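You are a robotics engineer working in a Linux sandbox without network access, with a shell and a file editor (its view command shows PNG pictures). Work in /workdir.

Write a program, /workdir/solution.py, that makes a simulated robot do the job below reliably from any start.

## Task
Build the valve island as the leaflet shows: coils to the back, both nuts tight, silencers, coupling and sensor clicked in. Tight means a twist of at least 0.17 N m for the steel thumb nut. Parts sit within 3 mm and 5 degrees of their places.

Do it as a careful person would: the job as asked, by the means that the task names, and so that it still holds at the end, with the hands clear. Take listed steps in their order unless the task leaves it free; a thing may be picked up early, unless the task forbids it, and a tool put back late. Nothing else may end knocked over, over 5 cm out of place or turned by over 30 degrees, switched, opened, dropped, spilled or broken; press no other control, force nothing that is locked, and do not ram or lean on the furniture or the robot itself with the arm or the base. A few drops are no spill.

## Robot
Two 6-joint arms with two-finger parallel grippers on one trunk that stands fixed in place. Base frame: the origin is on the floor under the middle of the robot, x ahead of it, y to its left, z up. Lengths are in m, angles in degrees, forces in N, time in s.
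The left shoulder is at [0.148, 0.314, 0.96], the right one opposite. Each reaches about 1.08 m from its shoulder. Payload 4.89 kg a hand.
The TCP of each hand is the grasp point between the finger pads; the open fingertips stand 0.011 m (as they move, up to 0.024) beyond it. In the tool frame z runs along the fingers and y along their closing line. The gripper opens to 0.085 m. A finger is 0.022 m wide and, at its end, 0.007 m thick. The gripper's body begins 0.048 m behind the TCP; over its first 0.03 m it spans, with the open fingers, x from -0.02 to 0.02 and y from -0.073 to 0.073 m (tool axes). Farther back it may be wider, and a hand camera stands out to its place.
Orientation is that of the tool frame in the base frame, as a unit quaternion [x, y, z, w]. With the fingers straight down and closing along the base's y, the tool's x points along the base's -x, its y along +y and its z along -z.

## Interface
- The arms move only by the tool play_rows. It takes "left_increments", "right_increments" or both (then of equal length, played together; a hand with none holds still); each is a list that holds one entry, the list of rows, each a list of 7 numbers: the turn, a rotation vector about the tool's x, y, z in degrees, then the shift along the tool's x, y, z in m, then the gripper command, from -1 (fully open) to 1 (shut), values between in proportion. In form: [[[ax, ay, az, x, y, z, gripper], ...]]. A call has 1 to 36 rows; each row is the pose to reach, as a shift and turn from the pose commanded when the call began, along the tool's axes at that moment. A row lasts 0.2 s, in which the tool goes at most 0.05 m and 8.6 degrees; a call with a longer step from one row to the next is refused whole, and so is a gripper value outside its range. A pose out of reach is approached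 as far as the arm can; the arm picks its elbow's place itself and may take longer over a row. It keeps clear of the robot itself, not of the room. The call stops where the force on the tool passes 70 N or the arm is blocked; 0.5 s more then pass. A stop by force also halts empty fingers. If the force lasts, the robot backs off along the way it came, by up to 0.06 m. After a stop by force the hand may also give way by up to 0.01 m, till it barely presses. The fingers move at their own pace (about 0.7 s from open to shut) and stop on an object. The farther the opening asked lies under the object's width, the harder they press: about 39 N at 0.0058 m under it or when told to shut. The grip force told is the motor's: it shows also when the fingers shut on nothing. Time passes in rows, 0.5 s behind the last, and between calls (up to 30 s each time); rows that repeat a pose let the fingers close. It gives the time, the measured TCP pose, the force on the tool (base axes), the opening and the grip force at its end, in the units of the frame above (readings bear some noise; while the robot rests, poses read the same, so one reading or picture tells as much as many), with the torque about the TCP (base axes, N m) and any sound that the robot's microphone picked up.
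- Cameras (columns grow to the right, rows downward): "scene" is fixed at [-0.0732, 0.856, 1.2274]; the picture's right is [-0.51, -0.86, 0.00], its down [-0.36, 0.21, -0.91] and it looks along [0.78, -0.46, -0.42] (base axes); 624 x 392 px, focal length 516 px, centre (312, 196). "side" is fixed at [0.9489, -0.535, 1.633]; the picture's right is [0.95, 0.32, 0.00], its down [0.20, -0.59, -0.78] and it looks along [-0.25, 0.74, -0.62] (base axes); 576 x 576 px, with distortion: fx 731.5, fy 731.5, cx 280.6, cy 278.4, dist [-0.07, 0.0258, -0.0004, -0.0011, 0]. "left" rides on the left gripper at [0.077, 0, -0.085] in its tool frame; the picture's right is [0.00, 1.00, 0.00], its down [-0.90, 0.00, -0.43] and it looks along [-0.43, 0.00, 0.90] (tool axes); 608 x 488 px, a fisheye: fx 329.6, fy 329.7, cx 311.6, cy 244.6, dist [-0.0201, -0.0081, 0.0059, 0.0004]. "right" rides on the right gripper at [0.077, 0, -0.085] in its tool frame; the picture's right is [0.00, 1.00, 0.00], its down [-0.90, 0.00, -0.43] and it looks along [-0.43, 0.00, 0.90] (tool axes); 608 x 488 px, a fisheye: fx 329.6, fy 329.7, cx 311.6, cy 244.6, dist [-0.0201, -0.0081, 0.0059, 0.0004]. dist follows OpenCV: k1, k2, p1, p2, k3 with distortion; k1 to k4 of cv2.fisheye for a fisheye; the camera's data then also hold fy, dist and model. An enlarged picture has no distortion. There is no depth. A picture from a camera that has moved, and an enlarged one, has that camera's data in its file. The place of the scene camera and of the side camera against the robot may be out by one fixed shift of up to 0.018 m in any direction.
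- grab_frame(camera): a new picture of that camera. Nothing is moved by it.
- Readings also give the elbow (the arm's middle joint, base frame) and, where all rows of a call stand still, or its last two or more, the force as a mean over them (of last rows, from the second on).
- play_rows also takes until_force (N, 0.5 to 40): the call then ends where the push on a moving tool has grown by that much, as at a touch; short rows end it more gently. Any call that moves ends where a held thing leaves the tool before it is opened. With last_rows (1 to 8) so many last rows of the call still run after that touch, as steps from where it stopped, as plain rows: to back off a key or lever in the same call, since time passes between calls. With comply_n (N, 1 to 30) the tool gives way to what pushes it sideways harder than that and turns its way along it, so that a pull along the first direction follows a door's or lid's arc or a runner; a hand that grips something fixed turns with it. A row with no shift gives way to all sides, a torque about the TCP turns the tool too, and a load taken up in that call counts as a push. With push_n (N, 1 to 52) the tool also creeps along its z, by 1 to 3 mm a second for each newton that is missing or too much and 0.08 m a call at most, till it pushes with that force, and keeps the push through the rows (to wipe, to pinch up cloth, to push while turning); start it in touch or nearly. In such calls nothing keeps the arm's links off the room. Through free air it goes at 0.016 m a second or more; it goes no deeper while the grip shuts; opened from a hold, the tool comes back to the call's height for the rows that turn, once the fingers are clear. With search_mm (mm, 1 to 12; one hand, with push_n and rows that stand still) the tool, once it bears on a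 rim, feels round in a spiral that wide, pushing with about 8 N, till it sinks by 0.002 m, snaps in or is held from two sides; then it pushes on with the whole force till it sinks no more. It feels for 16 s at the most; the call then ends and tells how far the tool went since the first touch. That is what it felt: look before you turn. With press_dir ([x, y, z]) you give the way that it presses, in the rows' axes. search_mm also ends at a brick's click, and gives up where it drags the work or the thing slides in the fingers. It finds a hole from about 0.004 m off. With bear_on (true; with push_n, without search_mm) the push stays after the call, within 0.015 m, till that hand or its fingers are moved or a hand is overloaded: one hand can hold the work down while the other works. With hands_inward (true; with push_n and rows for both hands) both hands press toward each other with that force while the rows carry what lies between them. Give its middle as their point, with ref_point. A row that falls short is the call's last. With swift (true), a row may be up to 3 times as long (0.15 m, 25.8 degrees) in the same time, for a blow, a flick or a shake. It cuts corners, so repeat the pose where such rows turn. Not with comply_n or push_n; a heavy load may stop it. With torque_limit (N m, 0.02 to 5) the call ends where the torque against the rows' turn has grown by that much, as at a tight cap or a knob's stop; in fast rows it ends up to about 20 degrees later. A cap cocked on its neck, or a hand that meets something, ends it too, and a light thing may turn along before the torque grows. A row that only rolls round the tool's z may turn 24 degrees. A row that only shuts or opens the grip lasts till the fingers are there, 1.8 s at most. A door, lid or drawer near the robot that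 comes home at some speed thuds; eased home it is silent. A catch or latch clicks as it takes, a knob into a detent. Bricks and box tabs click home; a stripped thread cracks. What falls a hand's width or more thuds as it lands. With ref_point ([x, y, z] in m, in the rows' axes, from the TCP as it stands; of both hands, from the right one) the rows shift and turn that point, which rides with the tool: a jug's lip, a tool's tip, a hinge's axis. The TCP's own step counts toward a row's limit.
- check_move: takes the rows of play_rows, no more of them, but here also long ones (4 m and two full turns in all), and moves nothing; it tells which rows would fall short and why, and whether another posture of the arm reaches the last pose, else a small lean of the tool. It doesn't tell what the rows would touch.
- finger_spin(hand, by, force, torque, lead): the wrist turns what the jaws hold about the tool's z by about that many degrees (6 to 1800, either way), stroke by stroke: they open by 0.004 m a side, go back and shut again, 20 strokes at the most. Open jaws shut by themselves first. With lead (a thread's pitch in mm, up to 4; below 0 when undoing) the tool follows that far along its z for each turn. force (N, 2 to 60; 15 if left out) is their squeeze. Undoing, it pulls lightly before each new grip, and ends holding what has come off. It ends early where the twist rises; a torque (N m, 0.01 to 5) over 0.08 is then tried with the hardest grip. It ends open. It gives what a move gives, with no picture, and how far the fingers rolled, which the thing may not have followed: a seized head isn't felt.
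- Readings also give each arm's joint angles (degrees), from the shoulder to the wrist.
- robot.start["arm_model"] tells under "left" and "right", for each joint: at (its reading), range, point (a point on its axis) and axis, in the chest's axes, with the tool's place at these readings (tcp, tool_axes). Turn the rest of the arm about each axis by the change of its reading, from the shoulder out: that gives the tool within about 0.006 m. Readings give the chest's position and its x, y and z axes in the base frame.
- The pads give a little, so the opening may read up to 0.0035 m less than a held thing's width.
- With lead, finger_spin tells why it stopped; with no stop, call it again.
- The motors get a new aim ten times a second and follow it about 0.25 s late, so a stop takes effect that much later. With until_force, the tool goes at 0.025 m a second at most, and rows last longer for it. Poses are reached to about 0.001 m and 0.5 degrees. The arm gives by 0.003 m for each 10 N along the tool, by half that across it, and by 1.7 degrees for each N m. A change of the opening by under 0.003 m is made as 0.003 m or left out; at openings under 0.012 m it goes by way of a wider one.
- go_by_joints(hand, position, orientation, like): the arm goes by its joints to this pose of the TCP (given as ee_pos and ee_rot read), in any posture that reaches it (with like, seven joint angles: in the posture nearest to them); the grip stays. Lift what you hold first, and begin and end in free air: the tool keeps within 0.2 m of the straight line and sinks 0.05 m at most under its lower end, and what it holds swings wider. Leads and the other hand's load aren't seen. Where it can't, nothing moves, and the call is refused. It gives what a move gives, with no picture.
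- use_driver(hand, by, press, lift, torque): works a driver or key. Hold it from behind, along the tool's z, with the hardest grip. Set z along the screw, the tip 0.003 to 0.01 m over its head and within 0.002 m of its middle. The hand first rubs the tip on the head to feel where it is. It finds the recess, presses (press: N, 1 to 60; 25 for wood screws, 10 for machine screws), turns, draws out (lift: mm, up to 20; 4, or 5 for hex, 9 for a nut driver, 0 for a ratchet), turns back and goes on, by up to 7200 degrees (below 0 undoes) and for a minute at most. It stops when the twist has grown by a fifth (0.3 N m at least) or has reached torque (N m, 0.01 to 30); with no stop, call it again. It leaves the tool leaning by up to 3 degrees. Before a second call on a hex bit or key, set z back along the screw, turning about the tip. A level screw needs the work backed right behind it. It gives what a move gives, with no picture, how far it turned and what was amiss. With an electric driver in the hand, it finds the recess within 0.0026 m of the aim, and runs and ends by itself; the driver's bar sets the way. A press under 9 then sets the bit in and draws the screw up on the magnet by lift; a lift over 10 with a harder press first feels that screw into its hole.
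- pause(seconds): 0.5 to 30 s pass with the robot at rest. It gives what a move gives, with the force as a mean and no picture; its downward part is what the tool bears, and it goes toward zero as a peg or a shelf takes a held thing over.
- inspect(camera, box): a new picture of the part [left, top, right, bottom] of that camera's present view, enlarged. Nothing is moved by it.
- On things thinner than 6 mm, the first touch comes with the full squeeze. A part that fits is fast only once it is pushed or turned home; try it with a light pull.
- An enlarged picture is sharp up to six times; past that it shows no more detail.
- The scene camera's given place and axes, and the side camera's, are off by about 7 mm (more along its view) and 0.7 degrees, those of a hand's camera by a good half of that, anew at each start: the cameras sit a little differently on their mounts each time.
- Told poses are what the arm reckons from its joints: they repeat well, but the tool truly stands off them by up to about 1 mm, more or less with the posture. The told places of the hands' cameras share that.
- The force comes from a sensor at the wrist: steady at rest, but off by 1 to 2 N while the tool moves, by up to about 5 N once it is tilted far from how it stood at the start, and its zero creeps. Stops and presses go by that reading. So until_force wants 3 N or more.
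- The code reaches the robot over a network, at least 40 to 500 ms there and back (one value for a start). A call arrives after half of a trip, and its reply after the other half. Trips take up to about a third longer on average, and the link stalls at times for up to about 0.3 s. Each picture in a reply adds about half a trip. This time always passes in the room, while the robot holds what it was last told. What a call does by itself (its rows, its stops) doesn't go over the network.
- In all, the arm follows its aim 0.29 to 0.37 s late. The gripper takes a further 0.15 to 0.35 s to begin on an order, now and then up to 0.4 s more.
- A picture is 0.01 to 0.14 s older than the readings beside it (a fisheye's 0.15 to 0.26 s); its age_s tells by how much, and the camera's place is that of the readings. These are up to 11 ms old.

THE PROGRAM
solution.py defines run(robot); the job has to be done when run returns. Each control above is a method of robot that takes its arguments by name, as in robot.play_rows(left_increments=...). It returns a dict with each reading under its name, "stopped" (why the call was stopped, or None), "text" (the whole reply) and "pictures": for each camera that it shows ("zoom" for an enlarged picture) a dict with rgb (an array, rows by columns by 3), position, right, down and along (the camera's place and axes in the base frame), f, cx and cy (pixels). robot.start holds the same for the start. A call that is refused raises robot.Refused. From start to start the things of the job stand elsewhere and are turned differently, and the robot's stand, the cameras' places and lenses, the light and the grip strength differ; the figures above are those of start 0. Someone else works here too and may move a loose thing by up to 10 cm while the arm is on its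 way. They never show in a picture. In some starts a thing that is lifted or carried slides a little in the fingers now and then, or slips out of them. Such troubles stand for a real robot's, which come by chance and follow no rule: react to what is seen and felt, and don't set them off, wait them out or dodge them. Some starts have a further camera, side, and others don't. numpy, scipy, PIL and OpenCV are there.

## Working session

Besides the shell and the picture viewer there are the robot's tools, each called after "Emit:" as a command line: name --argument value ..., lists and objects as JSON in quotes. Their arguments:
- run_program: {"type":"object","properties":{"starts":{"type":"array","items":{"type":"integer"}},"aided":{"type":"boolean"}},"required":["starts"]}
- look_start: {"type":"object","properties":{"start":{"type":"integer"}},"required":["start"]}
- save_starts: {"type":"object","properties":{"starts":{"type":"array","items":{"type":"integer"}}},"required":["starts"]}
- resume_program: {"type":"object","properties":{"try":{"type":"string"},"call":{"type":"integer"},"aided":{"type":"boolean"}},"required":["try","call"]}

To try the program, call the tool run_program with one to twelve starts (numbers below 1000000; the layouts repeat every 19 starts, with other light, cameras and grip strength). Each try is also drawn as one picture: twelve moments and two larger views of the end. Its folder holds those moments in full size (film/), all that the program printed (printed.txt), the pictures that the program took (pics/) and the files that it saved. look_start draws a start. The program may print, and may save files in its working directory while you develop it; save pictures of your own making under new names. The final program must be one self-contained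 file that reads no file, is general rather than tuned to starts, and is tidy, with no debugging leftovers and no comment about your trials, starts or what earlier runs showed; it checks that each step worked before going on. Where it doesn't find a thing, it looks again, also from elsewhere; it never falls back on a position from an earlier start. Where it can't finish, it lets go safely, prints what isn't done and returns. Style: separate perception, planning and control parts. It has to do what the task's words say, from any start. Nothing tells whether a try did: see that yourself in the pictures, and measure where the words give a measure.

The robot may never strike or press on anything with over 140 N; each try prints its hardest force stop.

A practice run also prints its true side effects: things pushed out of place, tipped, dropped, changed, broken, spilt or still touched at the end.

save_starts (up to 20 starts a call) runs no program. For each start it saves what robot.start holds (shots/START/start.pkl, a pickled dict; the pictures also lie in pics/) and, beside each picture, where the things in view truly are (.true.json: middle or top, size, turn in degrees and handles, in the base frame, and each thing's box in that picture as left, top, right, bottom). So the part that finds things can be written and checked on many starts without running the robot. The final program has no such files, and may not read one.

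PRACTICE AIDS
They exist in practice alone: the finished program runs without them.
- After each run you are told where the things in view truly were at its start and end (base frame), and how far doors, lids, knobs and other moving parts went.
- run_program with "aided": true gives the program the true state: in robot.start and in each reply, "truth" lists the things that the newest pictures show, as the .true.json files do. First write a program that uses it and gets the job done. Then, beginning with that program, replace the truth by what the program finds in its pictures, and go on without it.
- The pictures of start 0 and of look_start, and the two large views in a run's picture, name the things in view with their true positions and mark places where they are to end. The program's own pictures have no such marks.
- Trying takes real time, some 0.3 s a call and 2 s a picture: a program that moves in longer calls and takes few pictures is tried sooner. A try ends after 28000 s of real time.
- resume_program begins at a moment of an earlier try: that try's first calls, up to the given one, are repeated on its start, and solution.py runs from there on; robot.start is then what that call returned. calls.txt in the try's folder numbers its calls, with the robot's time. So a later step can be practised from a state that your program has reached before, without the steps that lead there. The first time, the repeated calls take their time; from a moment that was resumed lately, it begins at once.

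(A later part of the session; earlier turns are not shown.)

```bash
cd /workdir && ls runs/003_start0/pics/*.png && cat > mont.py <<'E'
import sys,cv2,numpy as np
# usage: mont.py out cols size rot files...
out,cols,size,rot=sys.argv[1],int(sys.argv[2]),int(sys.argv[3]),int(sys.argv[4])
ims=[]
for f in sys.argv[5:]:
    im=cv2.imread(f)
    if rot: im=im[::-1,::-1].copy()
    s=size/max(im.shape[:2]); im=cv2.resize(im,None,fx=s,fy=s,interpolation=cv2.INTER_AREA if s<1 else cv2.INTER_CUBIC)
    cv2.putText(im,'/'.join(f.split('/')[-3::2])[-30:],(4,14),0,0.45,(0,255,255),1); ims.append(im)
H=max(i.shape[0] for i in ims);W=max(i.shape[1] for i in ims)
ims=[cv2.copyMakeBorder(i,0,H-i.shape[0],0,W-i.shape[1],cv2.BORDER_CONSTANT) for i in ims]
while len(ims)%cols: ims.append(np.zeros((H,W,3),np.uint8))
cv2.imwrite(out,np.vstack([np.hstack(ims[i:i+cols]) for i in range(0,len(ims),cols)]))
E
cd runs/003_start0/pics; python3 ../../../mont.py /workdir/tmp/a.png 3 608 1 009_zoom.png 008_zoom.png 007_zoom.png 006_zoom.png 005_zoom.png 004_zoom.png 003_zoom.png 002_zoom.png
```

```text
runs/003_start0/pics/000_left.png
runs/003_start0/pics/000_right.png
runs/003_start0/pics/000_scene.png
runs/003_start0/pics/000_side.png
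runs/003_start0/pics/002_zoom.png
runs/003_start0/pics/003_zoom.png
runs/003_start0/pics/004_zoom.png
runs/003_start0/pics/005_zoom.png
runs/003_start0/pics/006_zoom.png
runs/003_start0/pics/007_zoom.png
runs/003_start0/pics/008_zoom.png
runs/003_start0/pics/009_zoom.png
runs/003_start0/pics/012_left.png
runs/003_start0/pics/013_zoom.png
runs/003_start0/pics/015_left.png
runs/003_start0/pics/016_zoom.png
runs/003_start0/pics/017_zoom.png
```

View /workdir/tmp/a.png

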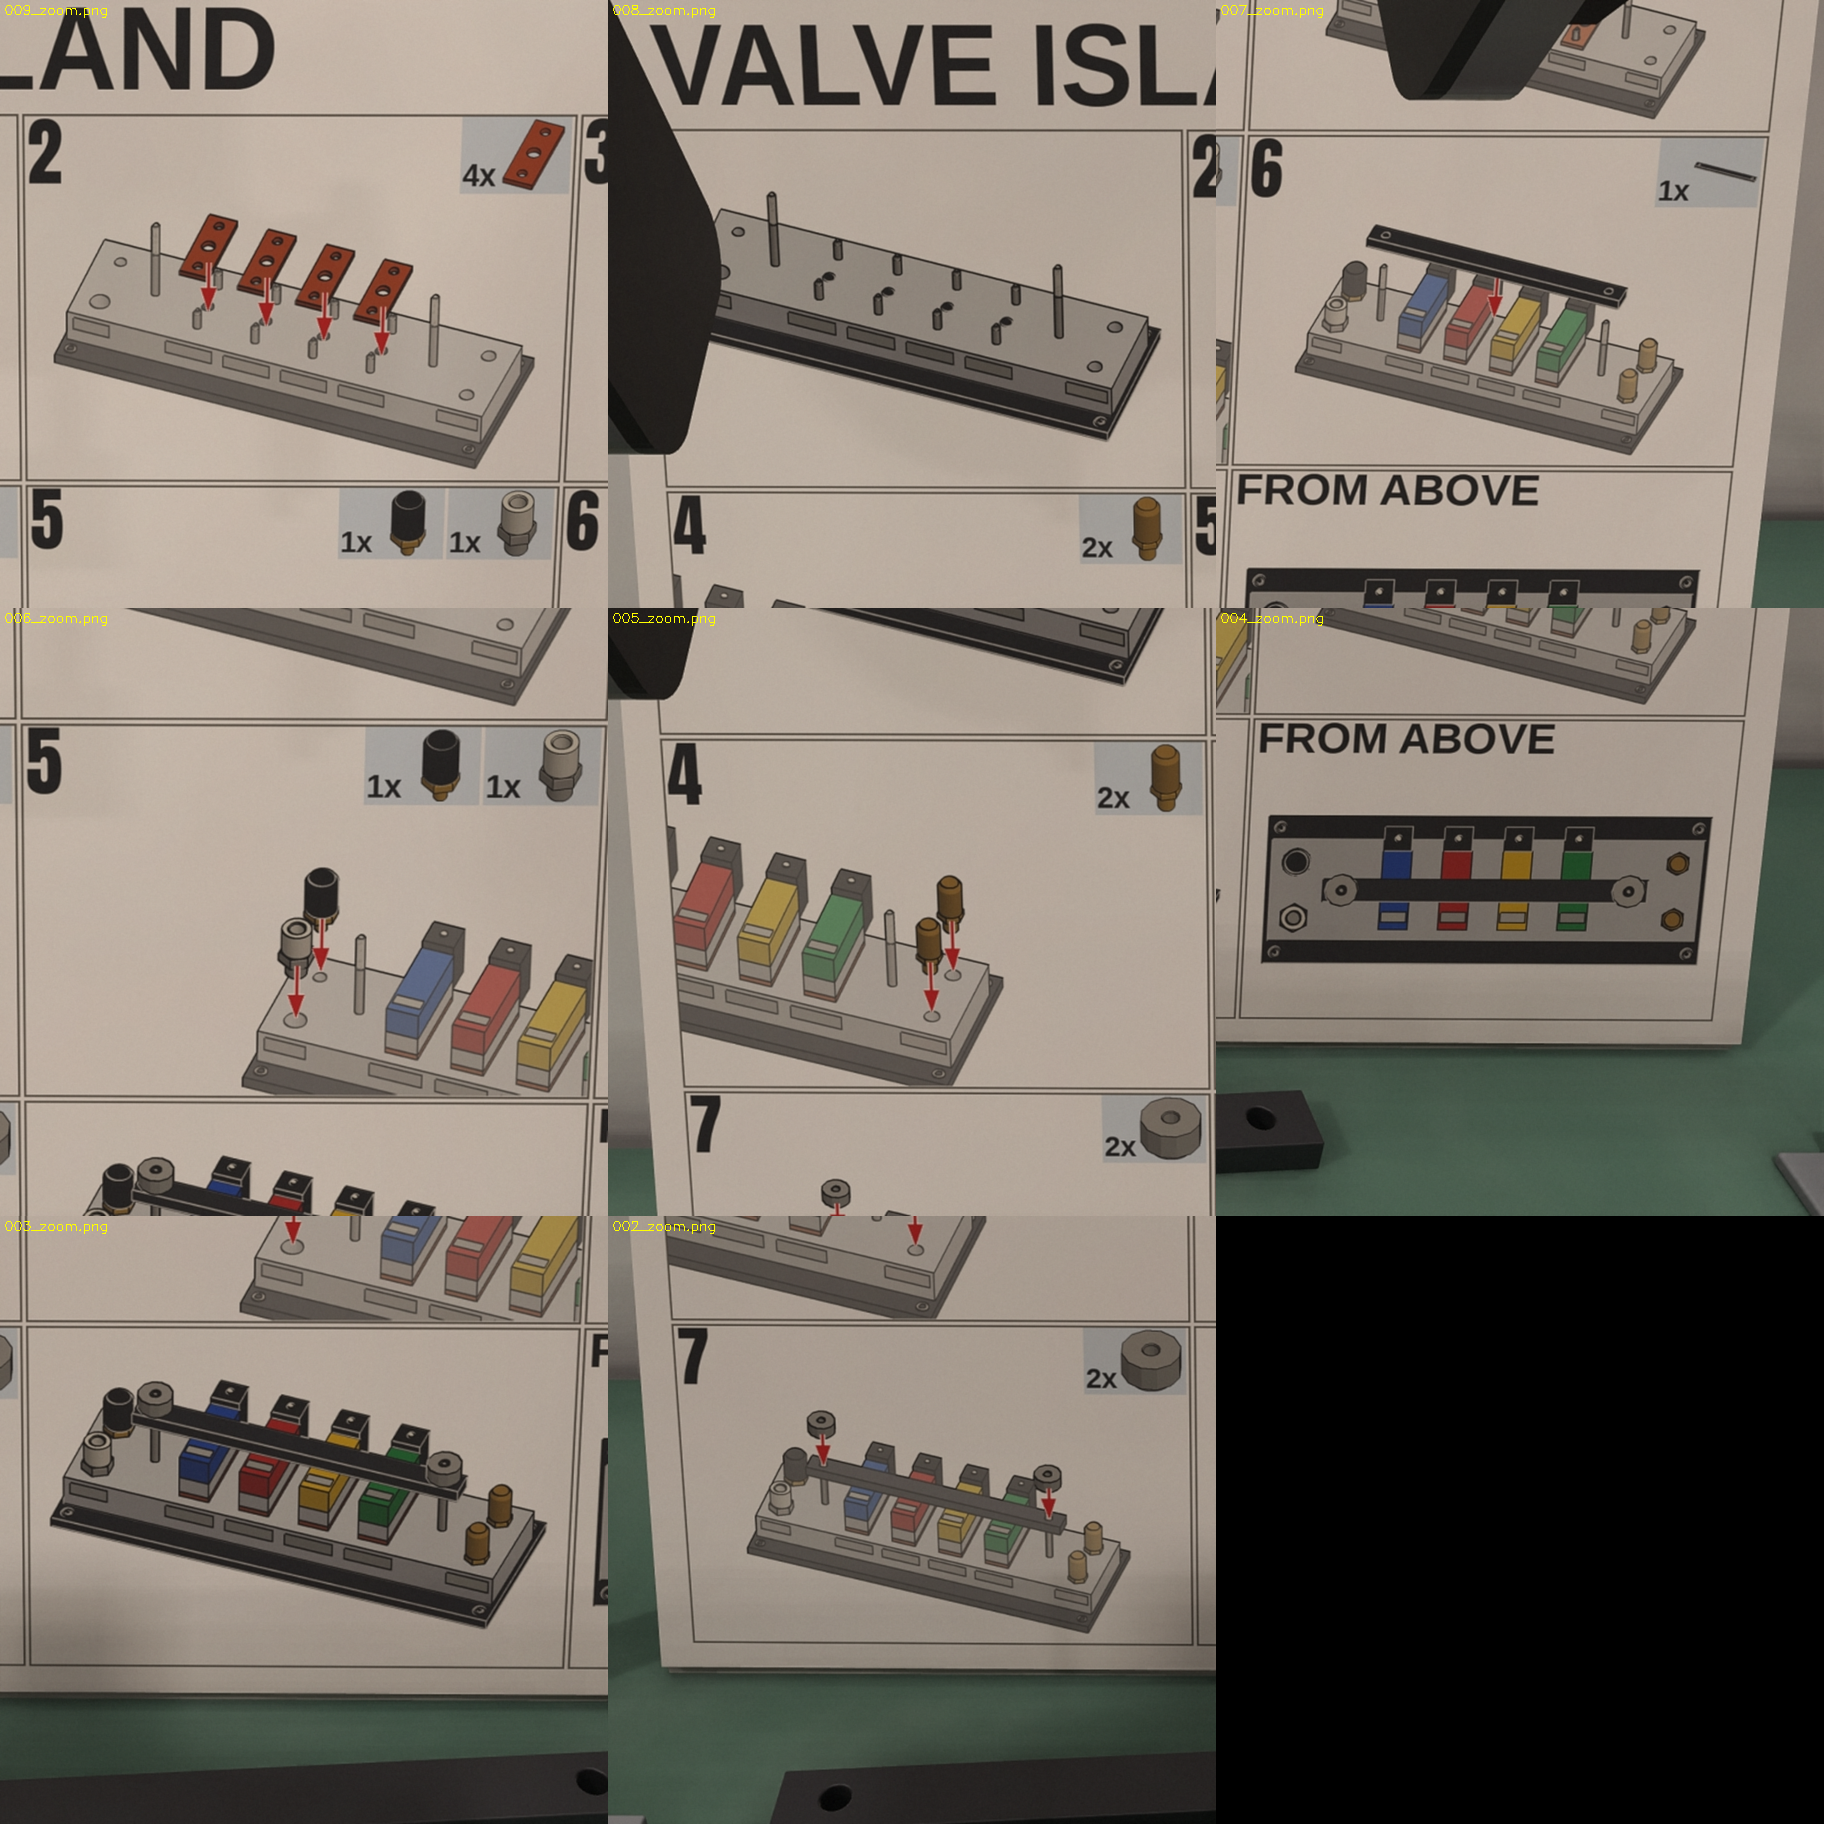

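```bash
cd /workdir/runs/003_start0/pics; python3 ../../../mont.py /workdir/tmp/b.png 2 608 1 013_zoom.png 015_left.png 017_zoom.png 016_zoom.png
```

```text
(no output)
```

View /workdir/tmp/b.png

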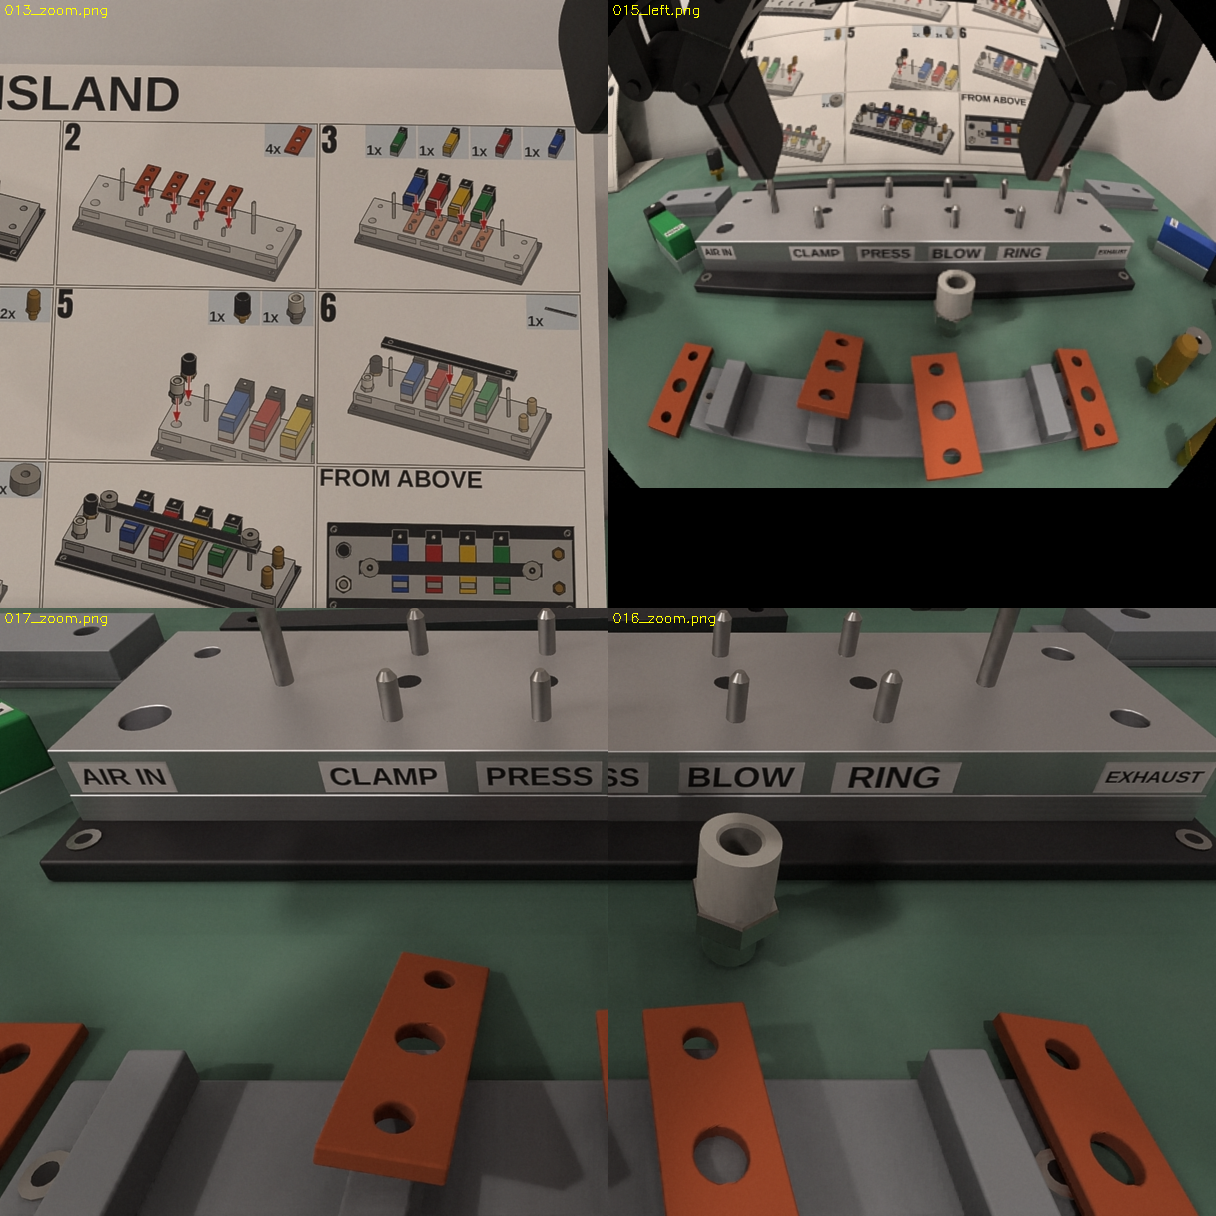

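```bash
mkdir -p /workdir/dev && cd /workdir && cat > dev/x0.py <<'E'
import numpy as np, pickle, cv2
from scipy.spatial.transform import Rotation as Rot
def down(yaw,tilt=0,roll=0):
    return Rot.from_euler('z',yaw,degrees=True)*Rot.from_quat([0,1,0,0])*Rot.from_euler('y',-tilt,degrees=True)*Rot.from_euler('x',roll,degrees=True)
class A:
    def __init__(s,robot): s.r=robot; s.st=robot.start; s.g=-1; s.log=[]
    def pose(s): return np.array(s.st['left_ee_pos']),Rot.from_quat(s.st['left_ee_rot'])
    def move(s,p,R,g=None,hold=2,step=0.045,**kw):
        if g is not None: s.g=g
        p0,R0=s.pose()
        d=R0.inv().apply(np.array(p)-p0); rv=(R0.inv()*R).as_rotvec(degrees=True)
        n=int(max(np.linalg.norm(d)/step,np.linalg.norm(rv)/8,0))+1
        rows=[list(rv*min(1,(i+1)/n))+list(d*min(1,(i+1)/n))+[s.g] for i in range(n+hold)]
        s.st=s.r.play_rows(left_increments=[rows],**kw)
        return s.st
    def look(s,pt,dist,yaw,tilt):
        R=down(yaw,tilt); c=np.array([0.077,0,-0.085]); al=np.array([-0.43,0,0.903])
        p=np.array(pt)-R.apply(c+al*dist)
        s.move(p,R); 
    def zoom(s,box,tag,cam='left'):
        r=s.r.inspect(camera=cam,box=[int(b) for b in box]); pic=r['pictures']['zoom']
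        s.log.append(dict(tag=tag,pic=pic,st={k:v for k,v in s.st.items() if k not in('pictures','text')},keys=list(r.keys())))
    def zoomc(s,half,tag): s.zoom([311-half,244-half,311+half,244+half],tag)
    def save(s): pickle.dump(s.log,open('log.pkl','wb'))
E
cat dev/x0.py > solution.py; cat >> solution.py <<'E'
def run(robot):
    a=A(robot)
    M=[0.673,0.532,0.752]
    for yaw,tilt,d in ((45,-25,0.3),(45,0,0.3),(45,20,0.3),(0,0,0.3),(-45,0,0.3),(-45,-25,0.3),(90,0,0.3),(125,-10,0.3),(45,-25,0.22)):
        a.look(M,d,yaw,tilt); print(a.st['left_ee_pos'],a.st['left_joint angles'],a.st['stopped'])
        a.zoomc(190 if d>0.25 else 230,'M')
    a.move([0.5,0.45,0.95],down(45))
    P={'red':[0.436,0.638,0.74],'sens':[0.613,0.799,0.742],'coup':[0.638,0.438,0.739],'sil':[0.643,0.276,0.741],'nut':[0.832,0.184,0.728],'gas':[0.491,0.506,0.722]}
    for k,p in P.items():
        for yaw,tilt in ((45,-22),(45,30),(-10,20)) if k!='sens' else ((45,-22),(45,30),(90,20)):
            a.look(p,0.22,yaw,tilt); a.zoomc(80 if k in('red','gas') else 50,k)
    a.move([0.5,0.45,0.95],down(45))
    a.move([0.35,0.6,0.95],down(60))
    r=robot.grab_frame(camera='scene')
    a.save()
E
```

```text
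(no output)
```

Emit:
run_program --starts '[0]'

```text
start 0: the program ran to its end; ended at 88 s after 58 calls; force stops 0; side effects: none; picture: runs/004_start0/film.png
truly, at the start (base frame, m): valve gasket middle [0.491, 0.506, 0.722], turned -45.0 degrees; blue valve middle [0.843, 0.302, 0.74], turned 175.0 degrees; valve gasket middle [0.569, 0.454, 0.735], turned -49.0 degrees; red valve middle [0.436, 0.638, 0.74], turned -144.0 degrees; valve gasket middle [0.588, 0.402, 0.736], turned -40.0 degrees; yellow valve middle [0.763, 0.242, 0.74], turned 104.0 degrees; valve gasket middle [0.646, 0.351, 0.724], turned -46.0 degrees; green valve middle [0.524, 0.658, 0.74], turned 12.0 degrees; hold down bar middle [0.725, 0.627, 0.725], turned -41.0 degrees; steel thumb nut middle [0.722, 0.291, 0.728], turned 180.0 degrees; steel thumb nut middle [0.832, 0.184, 0.728], turned -105.0 degrees; exhaust silencer middle [0.643, 0.276, 0.741], turned 118.0 degrees; exhaust silencer middle [0.679, 0.312, 0.741], turned 111.0 degrees; supply coupling middle [0.638, 0.438, 0.739], turned 138.0 degrees; pressure sensor middle [0.613, 0.799, 0.742], turned -134.0 degrees; clamp arm middle [0.308, 0.725, 0.727], turned -45.0 degrees
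truly, at the end (base frame, m): valve gasket middle [0.491, 0.506, 0.722], turned -45.0 degrees; blue valve middle [0.843, 0.302, 0.74], turned 175.0 degrees; valve gasket middle [0.569, 0.454, 0.735], turned -49.0 degrees; red valve middle [0.436, 0.638, 0.74], turned -144.0 degrees; valve gasket middle [0.588, 0.402, 0.736], turned -40.0 degrees; yellow valve middle [0.763, 0.242, 0.74], turned 104.0 degrees; valve gasket middle [0.646, 0.351, 0.724], turned -46.0 degrees; green valve middle [0.524, 0.658, 0.74], turned 12.0 degrees; hold down bar middle [0.725, 0.627, 0.725], turned -41.0 degrees; steel thumb nut middle [0.722, 0.291, 0.728], turned 180.0 degrees; steel thumb nut middle [0.832, 0.184, 0.728], turned -105.0 degrees; exhaust silencer middle [0.643, 0.276, 0.741], turned 118.0 degrees; exhaust silencer middle [0.679, 0.312, 0.741], turned 111.0 degrees; supply coupling middle [0.638, 0.438, 0.739], turned 138.0 degrees; pressure sensor middle [0.613, 0.799, 0.742], turned -134.0 degrees; clamp arm middle [0.308, 0.725, 0.727], turned -45.0 degrees
[0.6954, 0.5536, 0.9419] [-26.7, 36.8, 0.0, 67.7, 80.4, 82.4, 16.9] None
[0.6358, 0.4962, 0.9382] [-21.0, 16.4, 0.0, 102.2, 118.9, 89.8, 24.1] None
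[0.5931, 0.4526, 0.9088] [-13.2, 10.5, 0.0, 123.3, 151.0, 100.6, 29.9] None
[0.6214, 0.5318, 0.9374] [-24.9, 15.4, 0.0, 103.6, 119.1, 89.7, -25.0] None
[0.6363, 0.5686, 0.938] [-27.4, 18.3, 0.0, 99.6, 118.0, 90.1, -72.2] None
[0.6947, 0.5089, 0.9424] [-12.3, 32.4, 0.0, 77.4, 95.8, 110.7, -54.9] None
[0.6726, 0.481, 0.9386] [-18.3, 20.8, 0.0, 96.0, 116.8, 90.0, 71.6] None
[0.684, 0.5163, 0.9433] [-24.9, 20.8, 0.0, 96.3, 118.7, 80.2, 100.5] None
[0.6963, 0.5548, 0.8628] [-26.7, 40.6, 0.0, 73.5, 90.2, 82.6, 16.7] None
```

```bash
cd /workdir/runs/004_start0; ls; cd pics; Z=($(ls *_zoom.png)); python3 ../../../mont.py /workdir/tmp/a.png 5 380 1 ${Z[@]:0:9} $(ls *scene.png | tail -1); python3 ../../../mont.py /workdir/tmp/b.png 6 330 1 ${Z[@]:9:18}
```

```text
calls.txt
film
film.png
log.pkl
pics
printed.txt
solution.py
```

View /workdir/tmp/a.png

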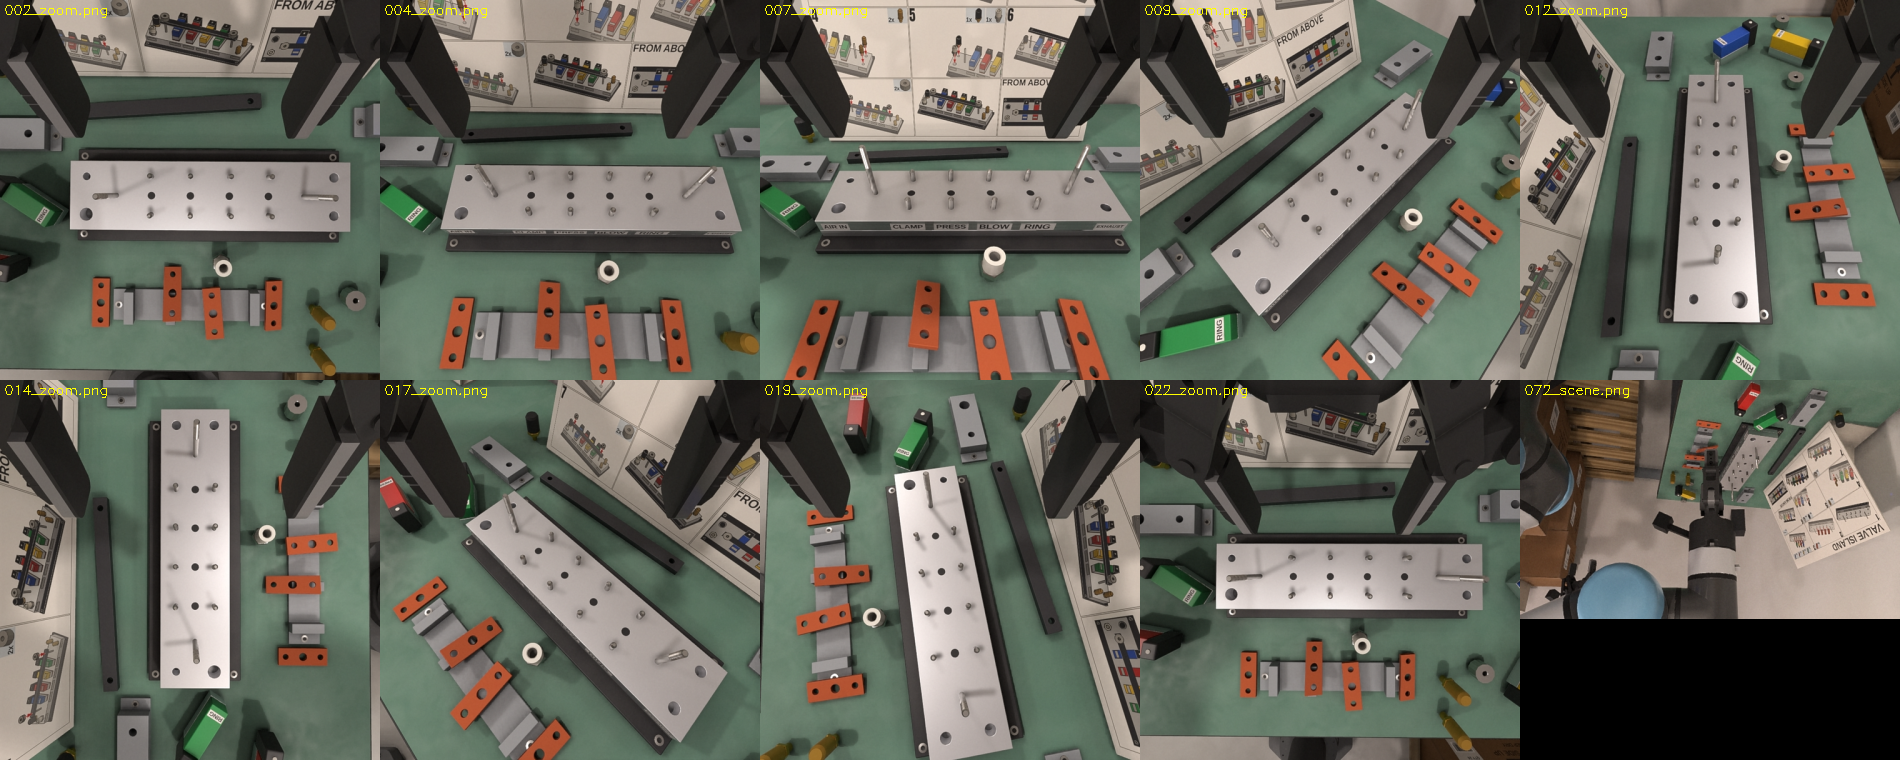

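View /workdir/tmp/b.png

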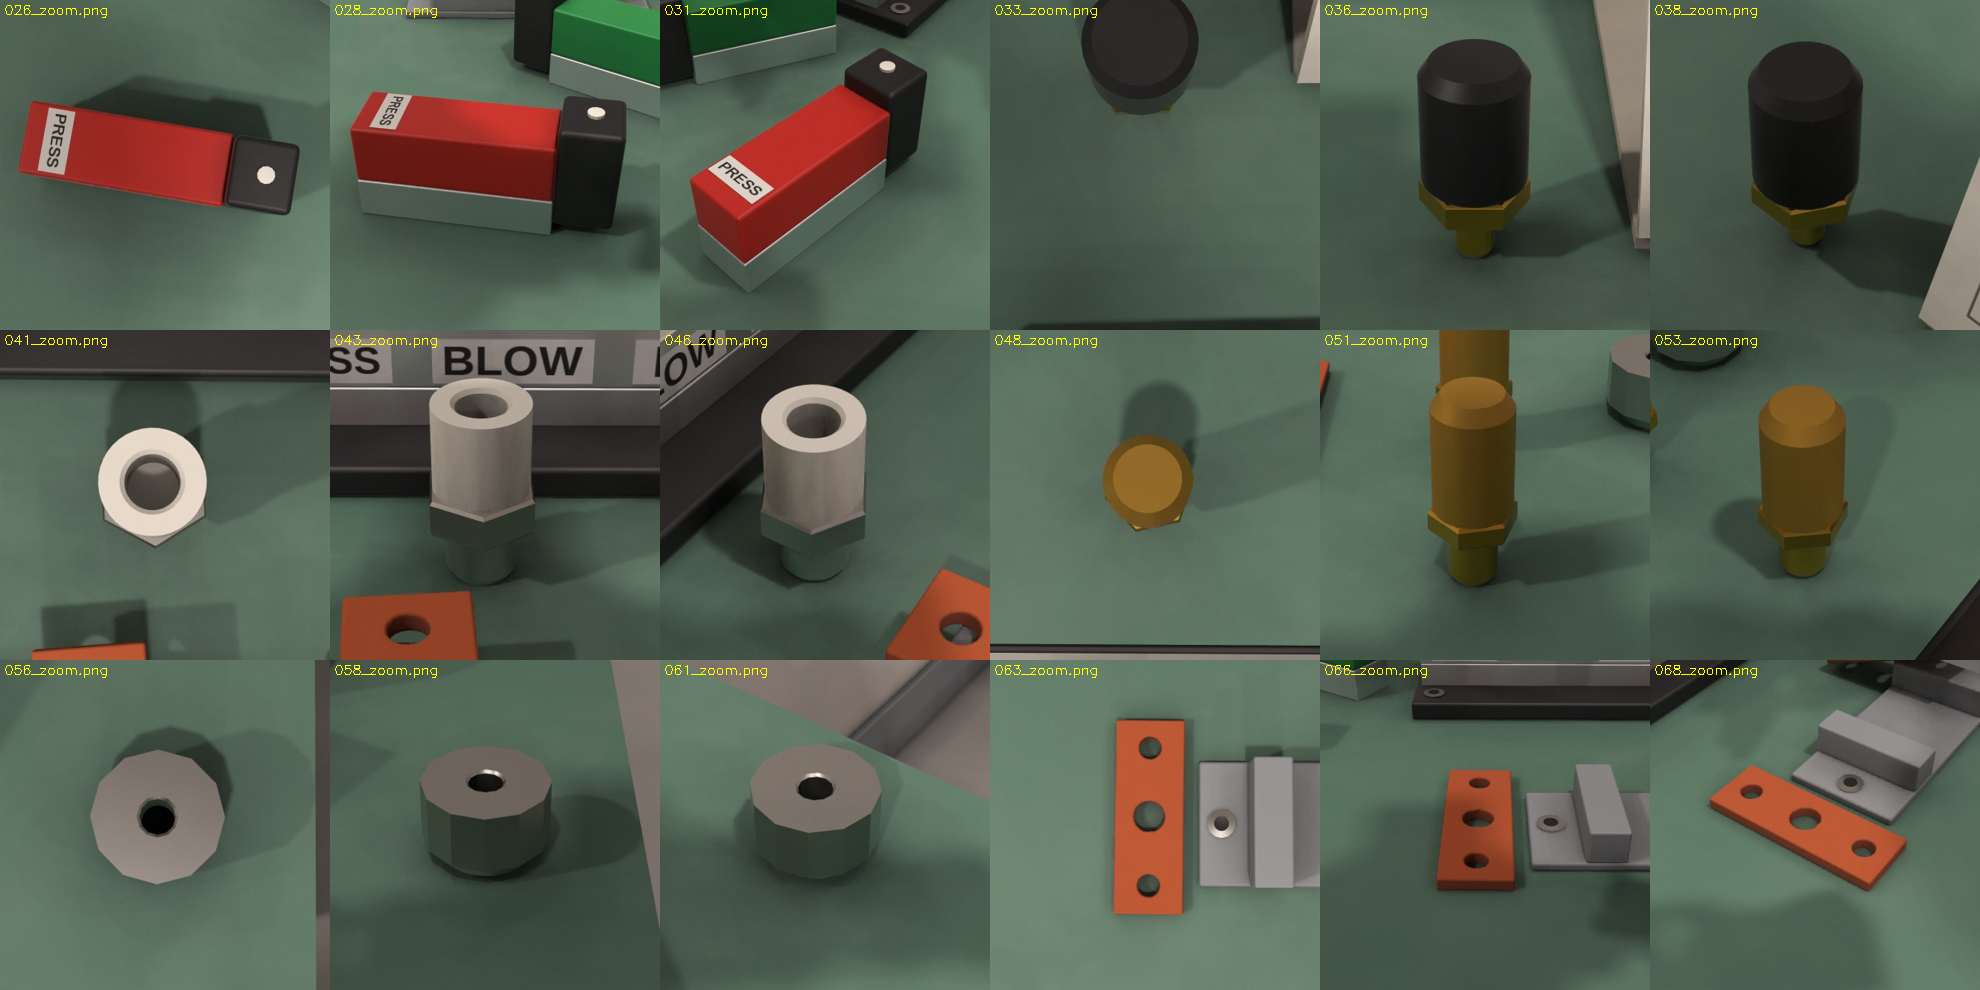

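```bash
cd /workdir && cat > dev/cal0.py <<'E'
import pickle,numpy as np,cv2
from scipy.spatial.transform import Rotation as Rot
from scipy.optimize import least_squares
L=pickle.load(open('runs/004_start0/log.pkl','rb'))
def camT(p):
    R=np.column_stack([p['right'],p['down'],p['along']]); u,s,v=np.linalg.svd(R); T=np.eye(4);T[:3,:3]=u@v;T[:3,3]=p['position'];return T
def se3(x):
    T=np.eye(4);T[:3,:3]=Rot.from_rotvec(x[3:6]).as_matrix();T[:3,3]=x[:3];return T
def proj(p,P,D=np.eye(4)):
    T=camT(p)@D; q=(np.atleast_2d(P)-T[:3,3])@T[:3,:3]; return q[:,:2]/q[:,2:]*p['f']+[p['cx'],p['cy']]
def man(x): return se3(np.r_[x[:3],0,0,x[3]])
def tf(T,P): return np.atleast_2d(P)@T[:3,:3].T+T[:3,3]
if __name__=='__main__':
    print(L[0]['keys'])
    for e in L[:9]:
        st=e['st'];T=np.eye(4);T[:3,:3]=Rot.from_quat(st['left_ee_rot']).as_matrix();T[:3,3]=st['left_ee_pos']
        C=np.linalg.inv(T)@camT(e['pic']); print(np.round(C[:3,3],4),np.round(Rot.from_matrix(C[:3,:3]).as_rotvec(degrees=True),2), e['pic']['f'],e['pic']['cx'],e['pic']['cy'])
    obs=[]
    for i,e in enumerate(L[:9]):
        p=e['pic'];g=cv2.cvtColor(p['rgb'],cv2.COLOR_RGB2GRAY).astype(np.float32)
        bg=cv2.morphologyEx(g,cv2.MORPH_CLOSE,np.ones((25,25)))
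        m=((g<0.62*bg)&(bg>100)).astype(np.uint8)
        n,lab,stt,cen=cv2.connectedComponentsWithStats(m)
        C=[]
        for k in range(1,n):
            if 60<stt[k,4]<260 and stt[k,4]/(stt[k,2]*stt[k,3])>0.68 and np.median(g[lab==k]/bg[lab==k])<0.4: C.append(cen[k])
        C=np.array(C); T=camT(p)
        d=np.c_[(C-[p['cx'],p['cy']])/p['f'],np.ones(len(C))]@T[:3,:3].T; W=T[:3,3]+d*((0.752-T[2,3])/d[:,2:])
        Wm=tf(np.linalg.inv(man([0.673,0.532,0.752,-np.pi/4])),W)
        k=(abs(Wm[:,1])<0.014)&(abs(Wm[:,0])<0.09)
        print(i,np.round(Wm[k,:2]*1000,1).tolist())
        for c,w in zip(C[k],Wm[k]): obs.append((i,int(round((w[0]-0.008)/0.042+1.5)),c))
    def res(x):
        D=se3(x[:6]);M=man(x[6:10])
        return np.concatenate([proj(L[i]['pic'],tf(M,[(j-1.5)*x[10],0,0]),D)[0]-c for i,j,c in obs])
    s=least_squares(res,np.r_[np.zeros(6),0.678,0.527,0.752,-np.pi/4,0.042],loss='soft_l1',x_scale=1e-3)
    print(np.round(s.x*1000,2),np.degrees(s.x[9])); print(np.round(s.fun.reshape(-1,2),1).tolist())
    np.save('tmp/cal0.npy',s.x)
E
python3 dev/cal0.py
```

```text
['stopped', 'text', '1.20 times; it has an f, cx and cy of its own', 'pictures']
[ 0.0765  0.0008 -0.0854] [-20.13 -20.02  88.37] 394.3 305.1 305.1
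[ 0.0762  0.0008 -0.0847] [-20.07 -19.95  88.51] 394.3 305.1 305.1
[ 0.0758  0.0009 -0.0847] [-19.98 -19.95  88.38] 394.3 305.1 305.1
[ 0.0772  0.0011 -0.0851] [-20.03 -19.89  88.34] 394.3 305.1 305.1
[ 0.0779  0.0009 -0.0847] [-20.06 -19.91  88.46] 394.3 305.1 305.1
[ 0.0781  0.0008 -0.0844] [-19.95 -19.81  88.44] 394.3 305.1 305.1
[ 0.0759  0.0002 -0.0849] [-20.06 -20.    88.34] 394.3 305.1 305.1
[ 0.0759 -0.0005 -0.0851] [-20.01 -20.1   88.32] 394.3 305.1 305.1
[ 0.0762  0.0012 -0.085 ] [-20.1  -20.    88.35] 270.1 305.1 305.1
0 [[47.8, -8.2], [0.4, -7.9], [-47.0, -7.8]]
1 [[48.1, -7.3], [0.7, -7.2], [-46.7, -6.7]]
2 [[48.3, -5.6], [0.7, -5.1], [-46.9, -4.8]]
3 [[-45.6, -6.2], [1.8, -6.6], [49.2, -6.8]]
4 [[-44.4, -6.9], [2.9, -7.2], [50.1, -7.4]]
5 [[-45.9, -7.1], [1.6, -7.4], [48.9, -7.5]]
6 [[47.1, -8.3], [-0.4, -8.1], [-47.6, -7.9]]
7 [[47.8, -9.4], [0.4, -9.2], [-47.0, -8.8]]
8 [[48.4, -8.2], [0.1, -8.1], [-48.0, -8.0]]
[  -2.15   -1.73   12.63   -5.89    4.22   -8.91  684.43  509.68  754.67
 -781.24   44.89] -44.76152208104917
[[-0.1, -0.3], [-0.1, -0.3], [-0.2, -0.2], [0.4, 0.1], [0.3, 0.4], [0.2, 0.1], [0.4, -0.1], [0.2, -0.2], [0.2, -0.1], [-0.1, -0.1], [0.1, -0.1], [0.1, -0.2], [-0.3, 0.0], [-0.3, 0.0], [-0.2, 45.7], [0.1, 0.1], [0.1, -0.1], [0.1, -0.1], [-0.1, 0.0], [-0.3, -0.0], [-0.2, -0.1], [-0.1, 0.1], [-0.2, -0.1], [-0.0, -0.3], [-0.0, 0.1], [-0.0, 0.2], [0.0, 0.3]]
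```

```bash
cd /workdir && cat > dev/cal1.py <<'E'
import sys; sys.path.insert(0,'dev')
from cal0 import *
def toolT(e,RC):
    T=np.eye(4);T[:3,:3]=camT(e['pic'])[:3,:3]@RC.T;T[:3,3]=e['st']['left_ee_pos'];return T
RC=Rot.from_matrix([Rot.from_quat(e['st']['left_ee_rot']).as_matrix().T@camT(e['pic'])[:3,:3] for e in L]).mean().as_matrix()
C0=np.eye(4);C0[:3,:3]=RC;C0[:3,3]=[0.077,0,-0.085]
def cam2(e,D): return toolT(e,RC)@C0@D
def proj2(e,P,D):
    p=e['pic'];T=cam2(e,D); q=(np.atleast_2d(P)-T[:3,3])@T[:3,:3]; return q[:,:2]/q[:,2:]*p['f']+[p['cx'],p['cy']]
if __name__=='__main__':
    print(RC)
    obs=[]
    for i,e in enumerate(L[:9]):
        p=e['pic'];g=cv2.cvtColor(p['rgb'],cv2.COLOR_RGB2GRAY).astype(np.float32)
        bg=cv2.morphologyEx(g,cv2.MORPH_CLOSE,np.ones((25,25)))
        m=((g<0.62*bg)&(bg>100)).astype(np.uint8)
        n,lab,stt,cen=cv2.connectedComponentsWithStats(m)
        C=[]
        for k in range(1,n):
            if 60<stt[k,4]<260 and stt[k,4]/(stt[k,2]*stt[k,3])>0.68 and np.median(g[lab==k]/bg[lab==k])<0.4: C.append(cen[k])
        C=np.array(C); T=camT(p)
        d=np.c_[(C-[p['cx'],p['cy']])/p['f'],np.ones(len(C))]@T[:3,:3].T; W=T[:3,3]+d*((0.752-T[2,3])/d[:,2:])
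        Wm=tf(np.linalg.inv(man([0.684,0.510,0.752,-np.pi/4])),W)
        k=(abs(Wm[:,1])<0.014)&(abs(Wm[:,0])<0.085)
        for c,w in zip(C[k],Wm[k]): obs.append((i,int(round((w[0])/0.0475+1.5)),c))
    for mode in (0,1):
        def res(x):
            D=se3(x[:6]);M=man(x[6:10])
            return np.concatenate([(proj(L[i]['pic'],tf(M,[(j-1.5)*x[10],0,0]),D) if mode==0 else proj2(L[i],tf(M,[(j-1.5)*x[10],0,0]),D))[0]-c for i,j,c in obs])
        s=least_squares(res,np.r_[np.zeros(6),0.684,0.51,0.752,-np.pi/4,0.047],loss='soft_l1',x_scale=1e-3)
        print(len(obs),np.round(s.x*1000,2),np.degrees(s.x[9]),s.fun.std()); print(np.round(s.fun.reshape(-1,2),1).tolist())
        print(np.round(np.sqrt(np.diag(np.linalg.inv(s.jac.T@s.jac)))*s.fun.std()*1000,2))
    np.save('tmp/cal1.npy',s.x)
E
python3 dev/cal1.py
```

```text
[[-2.04812037e-05 -9.02437087e-01 -4.30821661e-01]
 [ 9.99999435e-01 -4.76542735e-04  9.50668646e-04]
 [-1.06322358e-03 -4.30821398e-01  9.02436586e-01]]
36 [  -2.09   -1.21   11.47   -3.79    3.94   -3.04  684.37  509.47  754.59
 -787.24   45.13] -45.105435739404925 0.17007217936443053
[[-0.2, -0.2], [-0.1, -0.2], [-0.1, -0.2], [-0.2, -0.1], [0.2, 0.3], [0.3, 0.2], [0.3, 0.4], [0.3, 0.1], [0.3, -0.0], [0.3, -0.1], [0.3, -0.2], [0.2, -0.3], [-0.0, -0.1], [0.1, -0.0], [-0.0, -0.0], [-0.1, -0.0], [-0.2, -0.0], [-0.2, 0.1], [-0.3, 0.2], [-0.4, 0.3], [0.1, 0.2], [0.2, 0.0], [0.1, 0.1], [0.2, 0.1], [-0.1, 0.0], [-0.1, -0.1], [-0.3, -0.0], [-0.2, 0.0], [-0.0, -0.0], [-0.0, -0.0], [-0.2, -0.1], [0.0, -0.2], [-0.0, -0.0], [-0.0, -0.0], [-0.1, 0.1], [-0.0, 0.2]]
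[0.27 0.23 0.95 0.83 0.96 3.1  0.09 0.09 0.1  3.22 0.16]
36 [-1.1300e+00 -7.9000e-01  1.3450e+01 -1.2500e+00  3.6000e-01 -5.6700e+00
  6.8450e+02  5.0827e+02  7.5404e+02 -7.8495e+02  4.4920e+01] -44.97415940743647 0.1513754193358325
[[-0.2, 0.1], [-0.3, 0.1], [-0.2, 0.1], [-0.2, 0.2], [0.0, 0.0], [-0.0, -0.1], [-0.1, 0.2], [-0.1, -0.1], [0.3, 0.1], [0.2, 0.1], [0.1, 0.0], [0.1, 0.1], [-0.1, -0.3], [-0.0, -0.1], [-0.1, -0.1], [-0.1, -0.0], [-0.1, -0.1], [-0.1, 0.0], [-0.1, 0.2], [-0.1, 0.3], [0.2, -0.0], [0.2, -0.2], [0.1, -0.2], [0.2, -0.2], [0.0, -0.2], [0.1, -0.3], [-0.1, -0.2], [0.1, -0.1], [0.1, 0.1], [0.1, 0.1], [-0.0, 0.1], [0.2, 0.1], [0.1, -0.0], [-0.1, -0.0], [-0.1, 0.1], [0.0, 0.3]]
[0.24 0.21 0.84 0.74 0.85 2.75 0.08 0.08 0.09 2.86 0.14]
```

```bash
cd /workdir && cat dev/x0.py > solution.py; cat >> solution.py <<'E'
def run(robot):
    a=A(robot)
    c=robot.start['pictures']['scene']
    p=c['position']+0.62*c['along']+0.06*c['down']
    z=c['down'];y=-c['right'];x=np.cross(y,z)
    R=Rot.from_matrix(np.column_stack([x,y,z]))
    for g in (-1,0,0.4,1):
        a.move(p,R,g=g,hold=6); print(g,a.st['left_opening'],a.st['left_ee_pos'],a.st['left_ee_rot'],a.st['stopped'])
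        a.zoom([222,100,402,280],'g','scene')
        if g in(-1,0.4): a.zoom([100,140,520,488],'f')
    a.move(p,R*Rot.from_euler('z',-90,degrees=True),g=0.4,hold=3)
    a.zoom([202,60,422,280],'g','scene')
    robot.grab_frame(camera='scene')
    a.move([0.5,0.45,0.95],down(45))
    a.move([0.40,0.58,0.85],down(45))
    for g in (-1,-0.5,0,0.2,0.4,0.7,1):
        a.move([0.38,0.56,0.765],down(45),g=g,hold=6); 
        st=a.move([0.38,0.56,0.72],down(45),step=0.002,hold=0,until_force=4)
        print(g,st['left_opening'],st['left_ee_pos'],st['left_force'],st['stopped'])
        st=robot.pause(seconds=0.5); print('   ',st['left_ee_pos'],st['left_force']); a.st=st
        a.move([0.38,0.56,0.765],down(45))
    print(st['text'])
    a.save()
E
```

```text
(no output)
```

Emit:
run_program --starts '[0]'

```text
start 0: the program ran to its end; ended at 81 s after 43 calls; force stops 0; side effects: none; picture: runs/005_start0/film.png
truly, at the start (base frame, m): valve gasket middle [0.491, 0.506, 0.722], turned -45.0 degrees; blue valve middle [0.843, 0.302, 0.74], turned 175.0 degrees; valve gasket middle [0.569, 0.454, 0.735], turned -49.0 degrees; red valve middle [0.436, 0.638, 0.74], turned -144.0 degrees; valve gasket middle [0.588, 0.402, 0.736], turned -40.0 degrees; yellow valve middle [0.763, 0.242, 0.74], turned 104.0 degrees; valve gasket middle [0.646, 0.351, 0.724], turned -46.0 degrees; green valve middle [0.524, 0.658, 0.74], turned 12.0 degrees; hold down bar middle [0.725, 0.627, 0.725], turned -41.0 degrees; steel thumb nut middle [0.722, 0.291, 0.728], turned 180.0 degrees; steel thumb nut middle [0.832, 0.184, 0.728], turned -105.0 degrees; exhaust silencer middle [0.643, 0.276, 0.741], turned 118.0 degrees; exhaust silencer middle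 [0.679, 0.312, 0.741], turned 111.0 degrees; supply coupling middle [0.638, 0.438, 0.739], turned 138.0 degrees; pressure sensor middle [0.613, 0.799, 0.742], turned -134.0 degrees; clamp arm middle [0.308, 0.725, 0.727], turned -45.0 degrees
truly, at the end (base frame, m): valve gasket middle [0.491, 0.506, 0.722], turned -45.0 degrees; blue valve middle [0.843, 0.302, 0.74], turned 175.0 degrees; valve gasket middle [0.569, 0.454, 0.735], turned -49.0 degrees; red valve middle [0.436, 0.638, 0.74], turned -144.0 degrees; valve gasket middle [0.588, 0.402, 0.736], turned -40.0 degrees; yellow valve middle [0.763, 0.242, 0.74], turned 104.0 degrees; valve gasket middle [0.646, 0.351, 0.724], turned -46.0 degrees; green valve middle [0.524, 0.658, 0.74], turned 12.0 degrees; hold down bar middle [0.725, 0.627, 0.725], turned -41.0 degrees; steel thumb nut middle [0.722, 0.291, 0.728], turned 180.0 degrees; steel thumb nut middle [0.832, 0.184, 0.728], turned -105.0 degrees; exhaust silencer middle [0.643, 0.276, 0.741], turned 118.0 degrees; exhaust silencer middle [0.679, 0.312, 0.741], turned 111.0 degrees; supply coupling middle [0.638, 0.438, 0.739], turned 138.0 degrees; pressure sensor middle [0.613, 0.799, 0.742], turned -134.0 degrees; clamp arm middle [0.308, 0.725, 0.727], turned -45.0 degrees
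nd): the force on the tool changed by as much as was asked; the commanded pose now lies on the row's line, as far along as the tool got
    [0.3804, 0.5604, 0.7306] [-0.5, -0.1, 0.4]
-0.5 0.0644 [0.3803, 0.5605, 0.7379] [-0.2, 0.1, 0.6] stopped in row 16 (left hand): the force on the tool changed by as much as was asked; the commanded pose now lies on the row's line, as far along as the tool got
    [0.3803, 0.5605, 0.7379] [-0.8, 0.1, 0.3]
0 0.0423 [0.3803, 0.5606, 0.742] [0.2, 0.0, 0.6] stopped in row 14 (left hand): the force on the tool changed by as much as was asked; the commanded pose now lies on the row's line, as far along as the tool got
    [0.3803, 0.5606, 0.742] [0.3, -0.1, 0.1]
0.2 0.0344 [0.3797, 0.5602, 0.743] [-0.2, 0.1, 0.7] stopped in row 14 (left hand): the force on the tool changed by as much as was asked; the commanded pose now lies on the row's line, as far along as the tool got
    [0.3797, 0.5601, 0.743] [-0.4, -0.2, 0.4]
0.4 0.0252 [0.3802, 0.5601, 0.7438] [0.8, -0.3, 0.9] stopped in row 13 (left hand): the force on the tool changed by as much as was asked; the commanded pose now lies on the row's line, as far along as the tool got
    [0.3802, 0.5602, 0.7438] [0.3, -0.2, 0.4]
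0.7 0.0123 [0.3802, 0.5604, 0.7442] [0.1, -0.5, 0.7] stopped in row 13 (left hand): the force on the tool changed by as much as was asked; the commanded pose now lies on the row's line, as far along as the tool got
    [0.3802, 0.5604, 0.7442] [-0.4, -0.6, 0.1]
1 0.0 [0.3798, 0.5601, 0.7439] [0.4, 0.0, 0.2] stopped in row 13 (left hand): the force on the tool changed by as much as was asked; the commanded pose now lies on the row's line, as far along as the tool got
    [0.3798, 0.5601, 0.7439] [0.0, -0.2, 0.1]
time_s: 79.5
left_ee_pos: [0.3798, 0.5601, 0.7439]
left_ee_rot: [-0.383, 0.924, 0.0, -0.001]
left_force: [0.0, -0.2, 0.1]
left_mean force: [-0.11, -0.21, 0.17]
left_ft_torque: [0.03, 0.0, 0.02]
left_opening: 0.0
left_grip_force: 27.7
left_joint angles: [-46.2, 17.3, 0.0, 148.5, 165.6, 90.0, -1.2]
left_elbow: [0.152, 0.506, 1.366]
right_ee_pos: [0.5606, 0.0016, 1.0118]
right_ee_rot: [0.0, 1.0, 0.0, 0.0]
right_force: [-0.6, -0.2, -1.2]
right_mean force: [-0.24, -0.24, -1.45]
right_ft_torque: [0.04, -0.1, 0.0]
right_opening: 0.0851
right_grip_force: 0.0
right_joint angles: [28.3, 22.3, 0.0, 82.3, 104.6, 90.0, 28.3]
right_elbow: [0.1991, -0.3369, 1.353]
chest position: [0.0001, -0.0, 0.9602]
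chest axes: [[1.0, 0.0, 0.0], [0.0, 1.0, 0.0], [0.0, 0.0, 1.0]]
```

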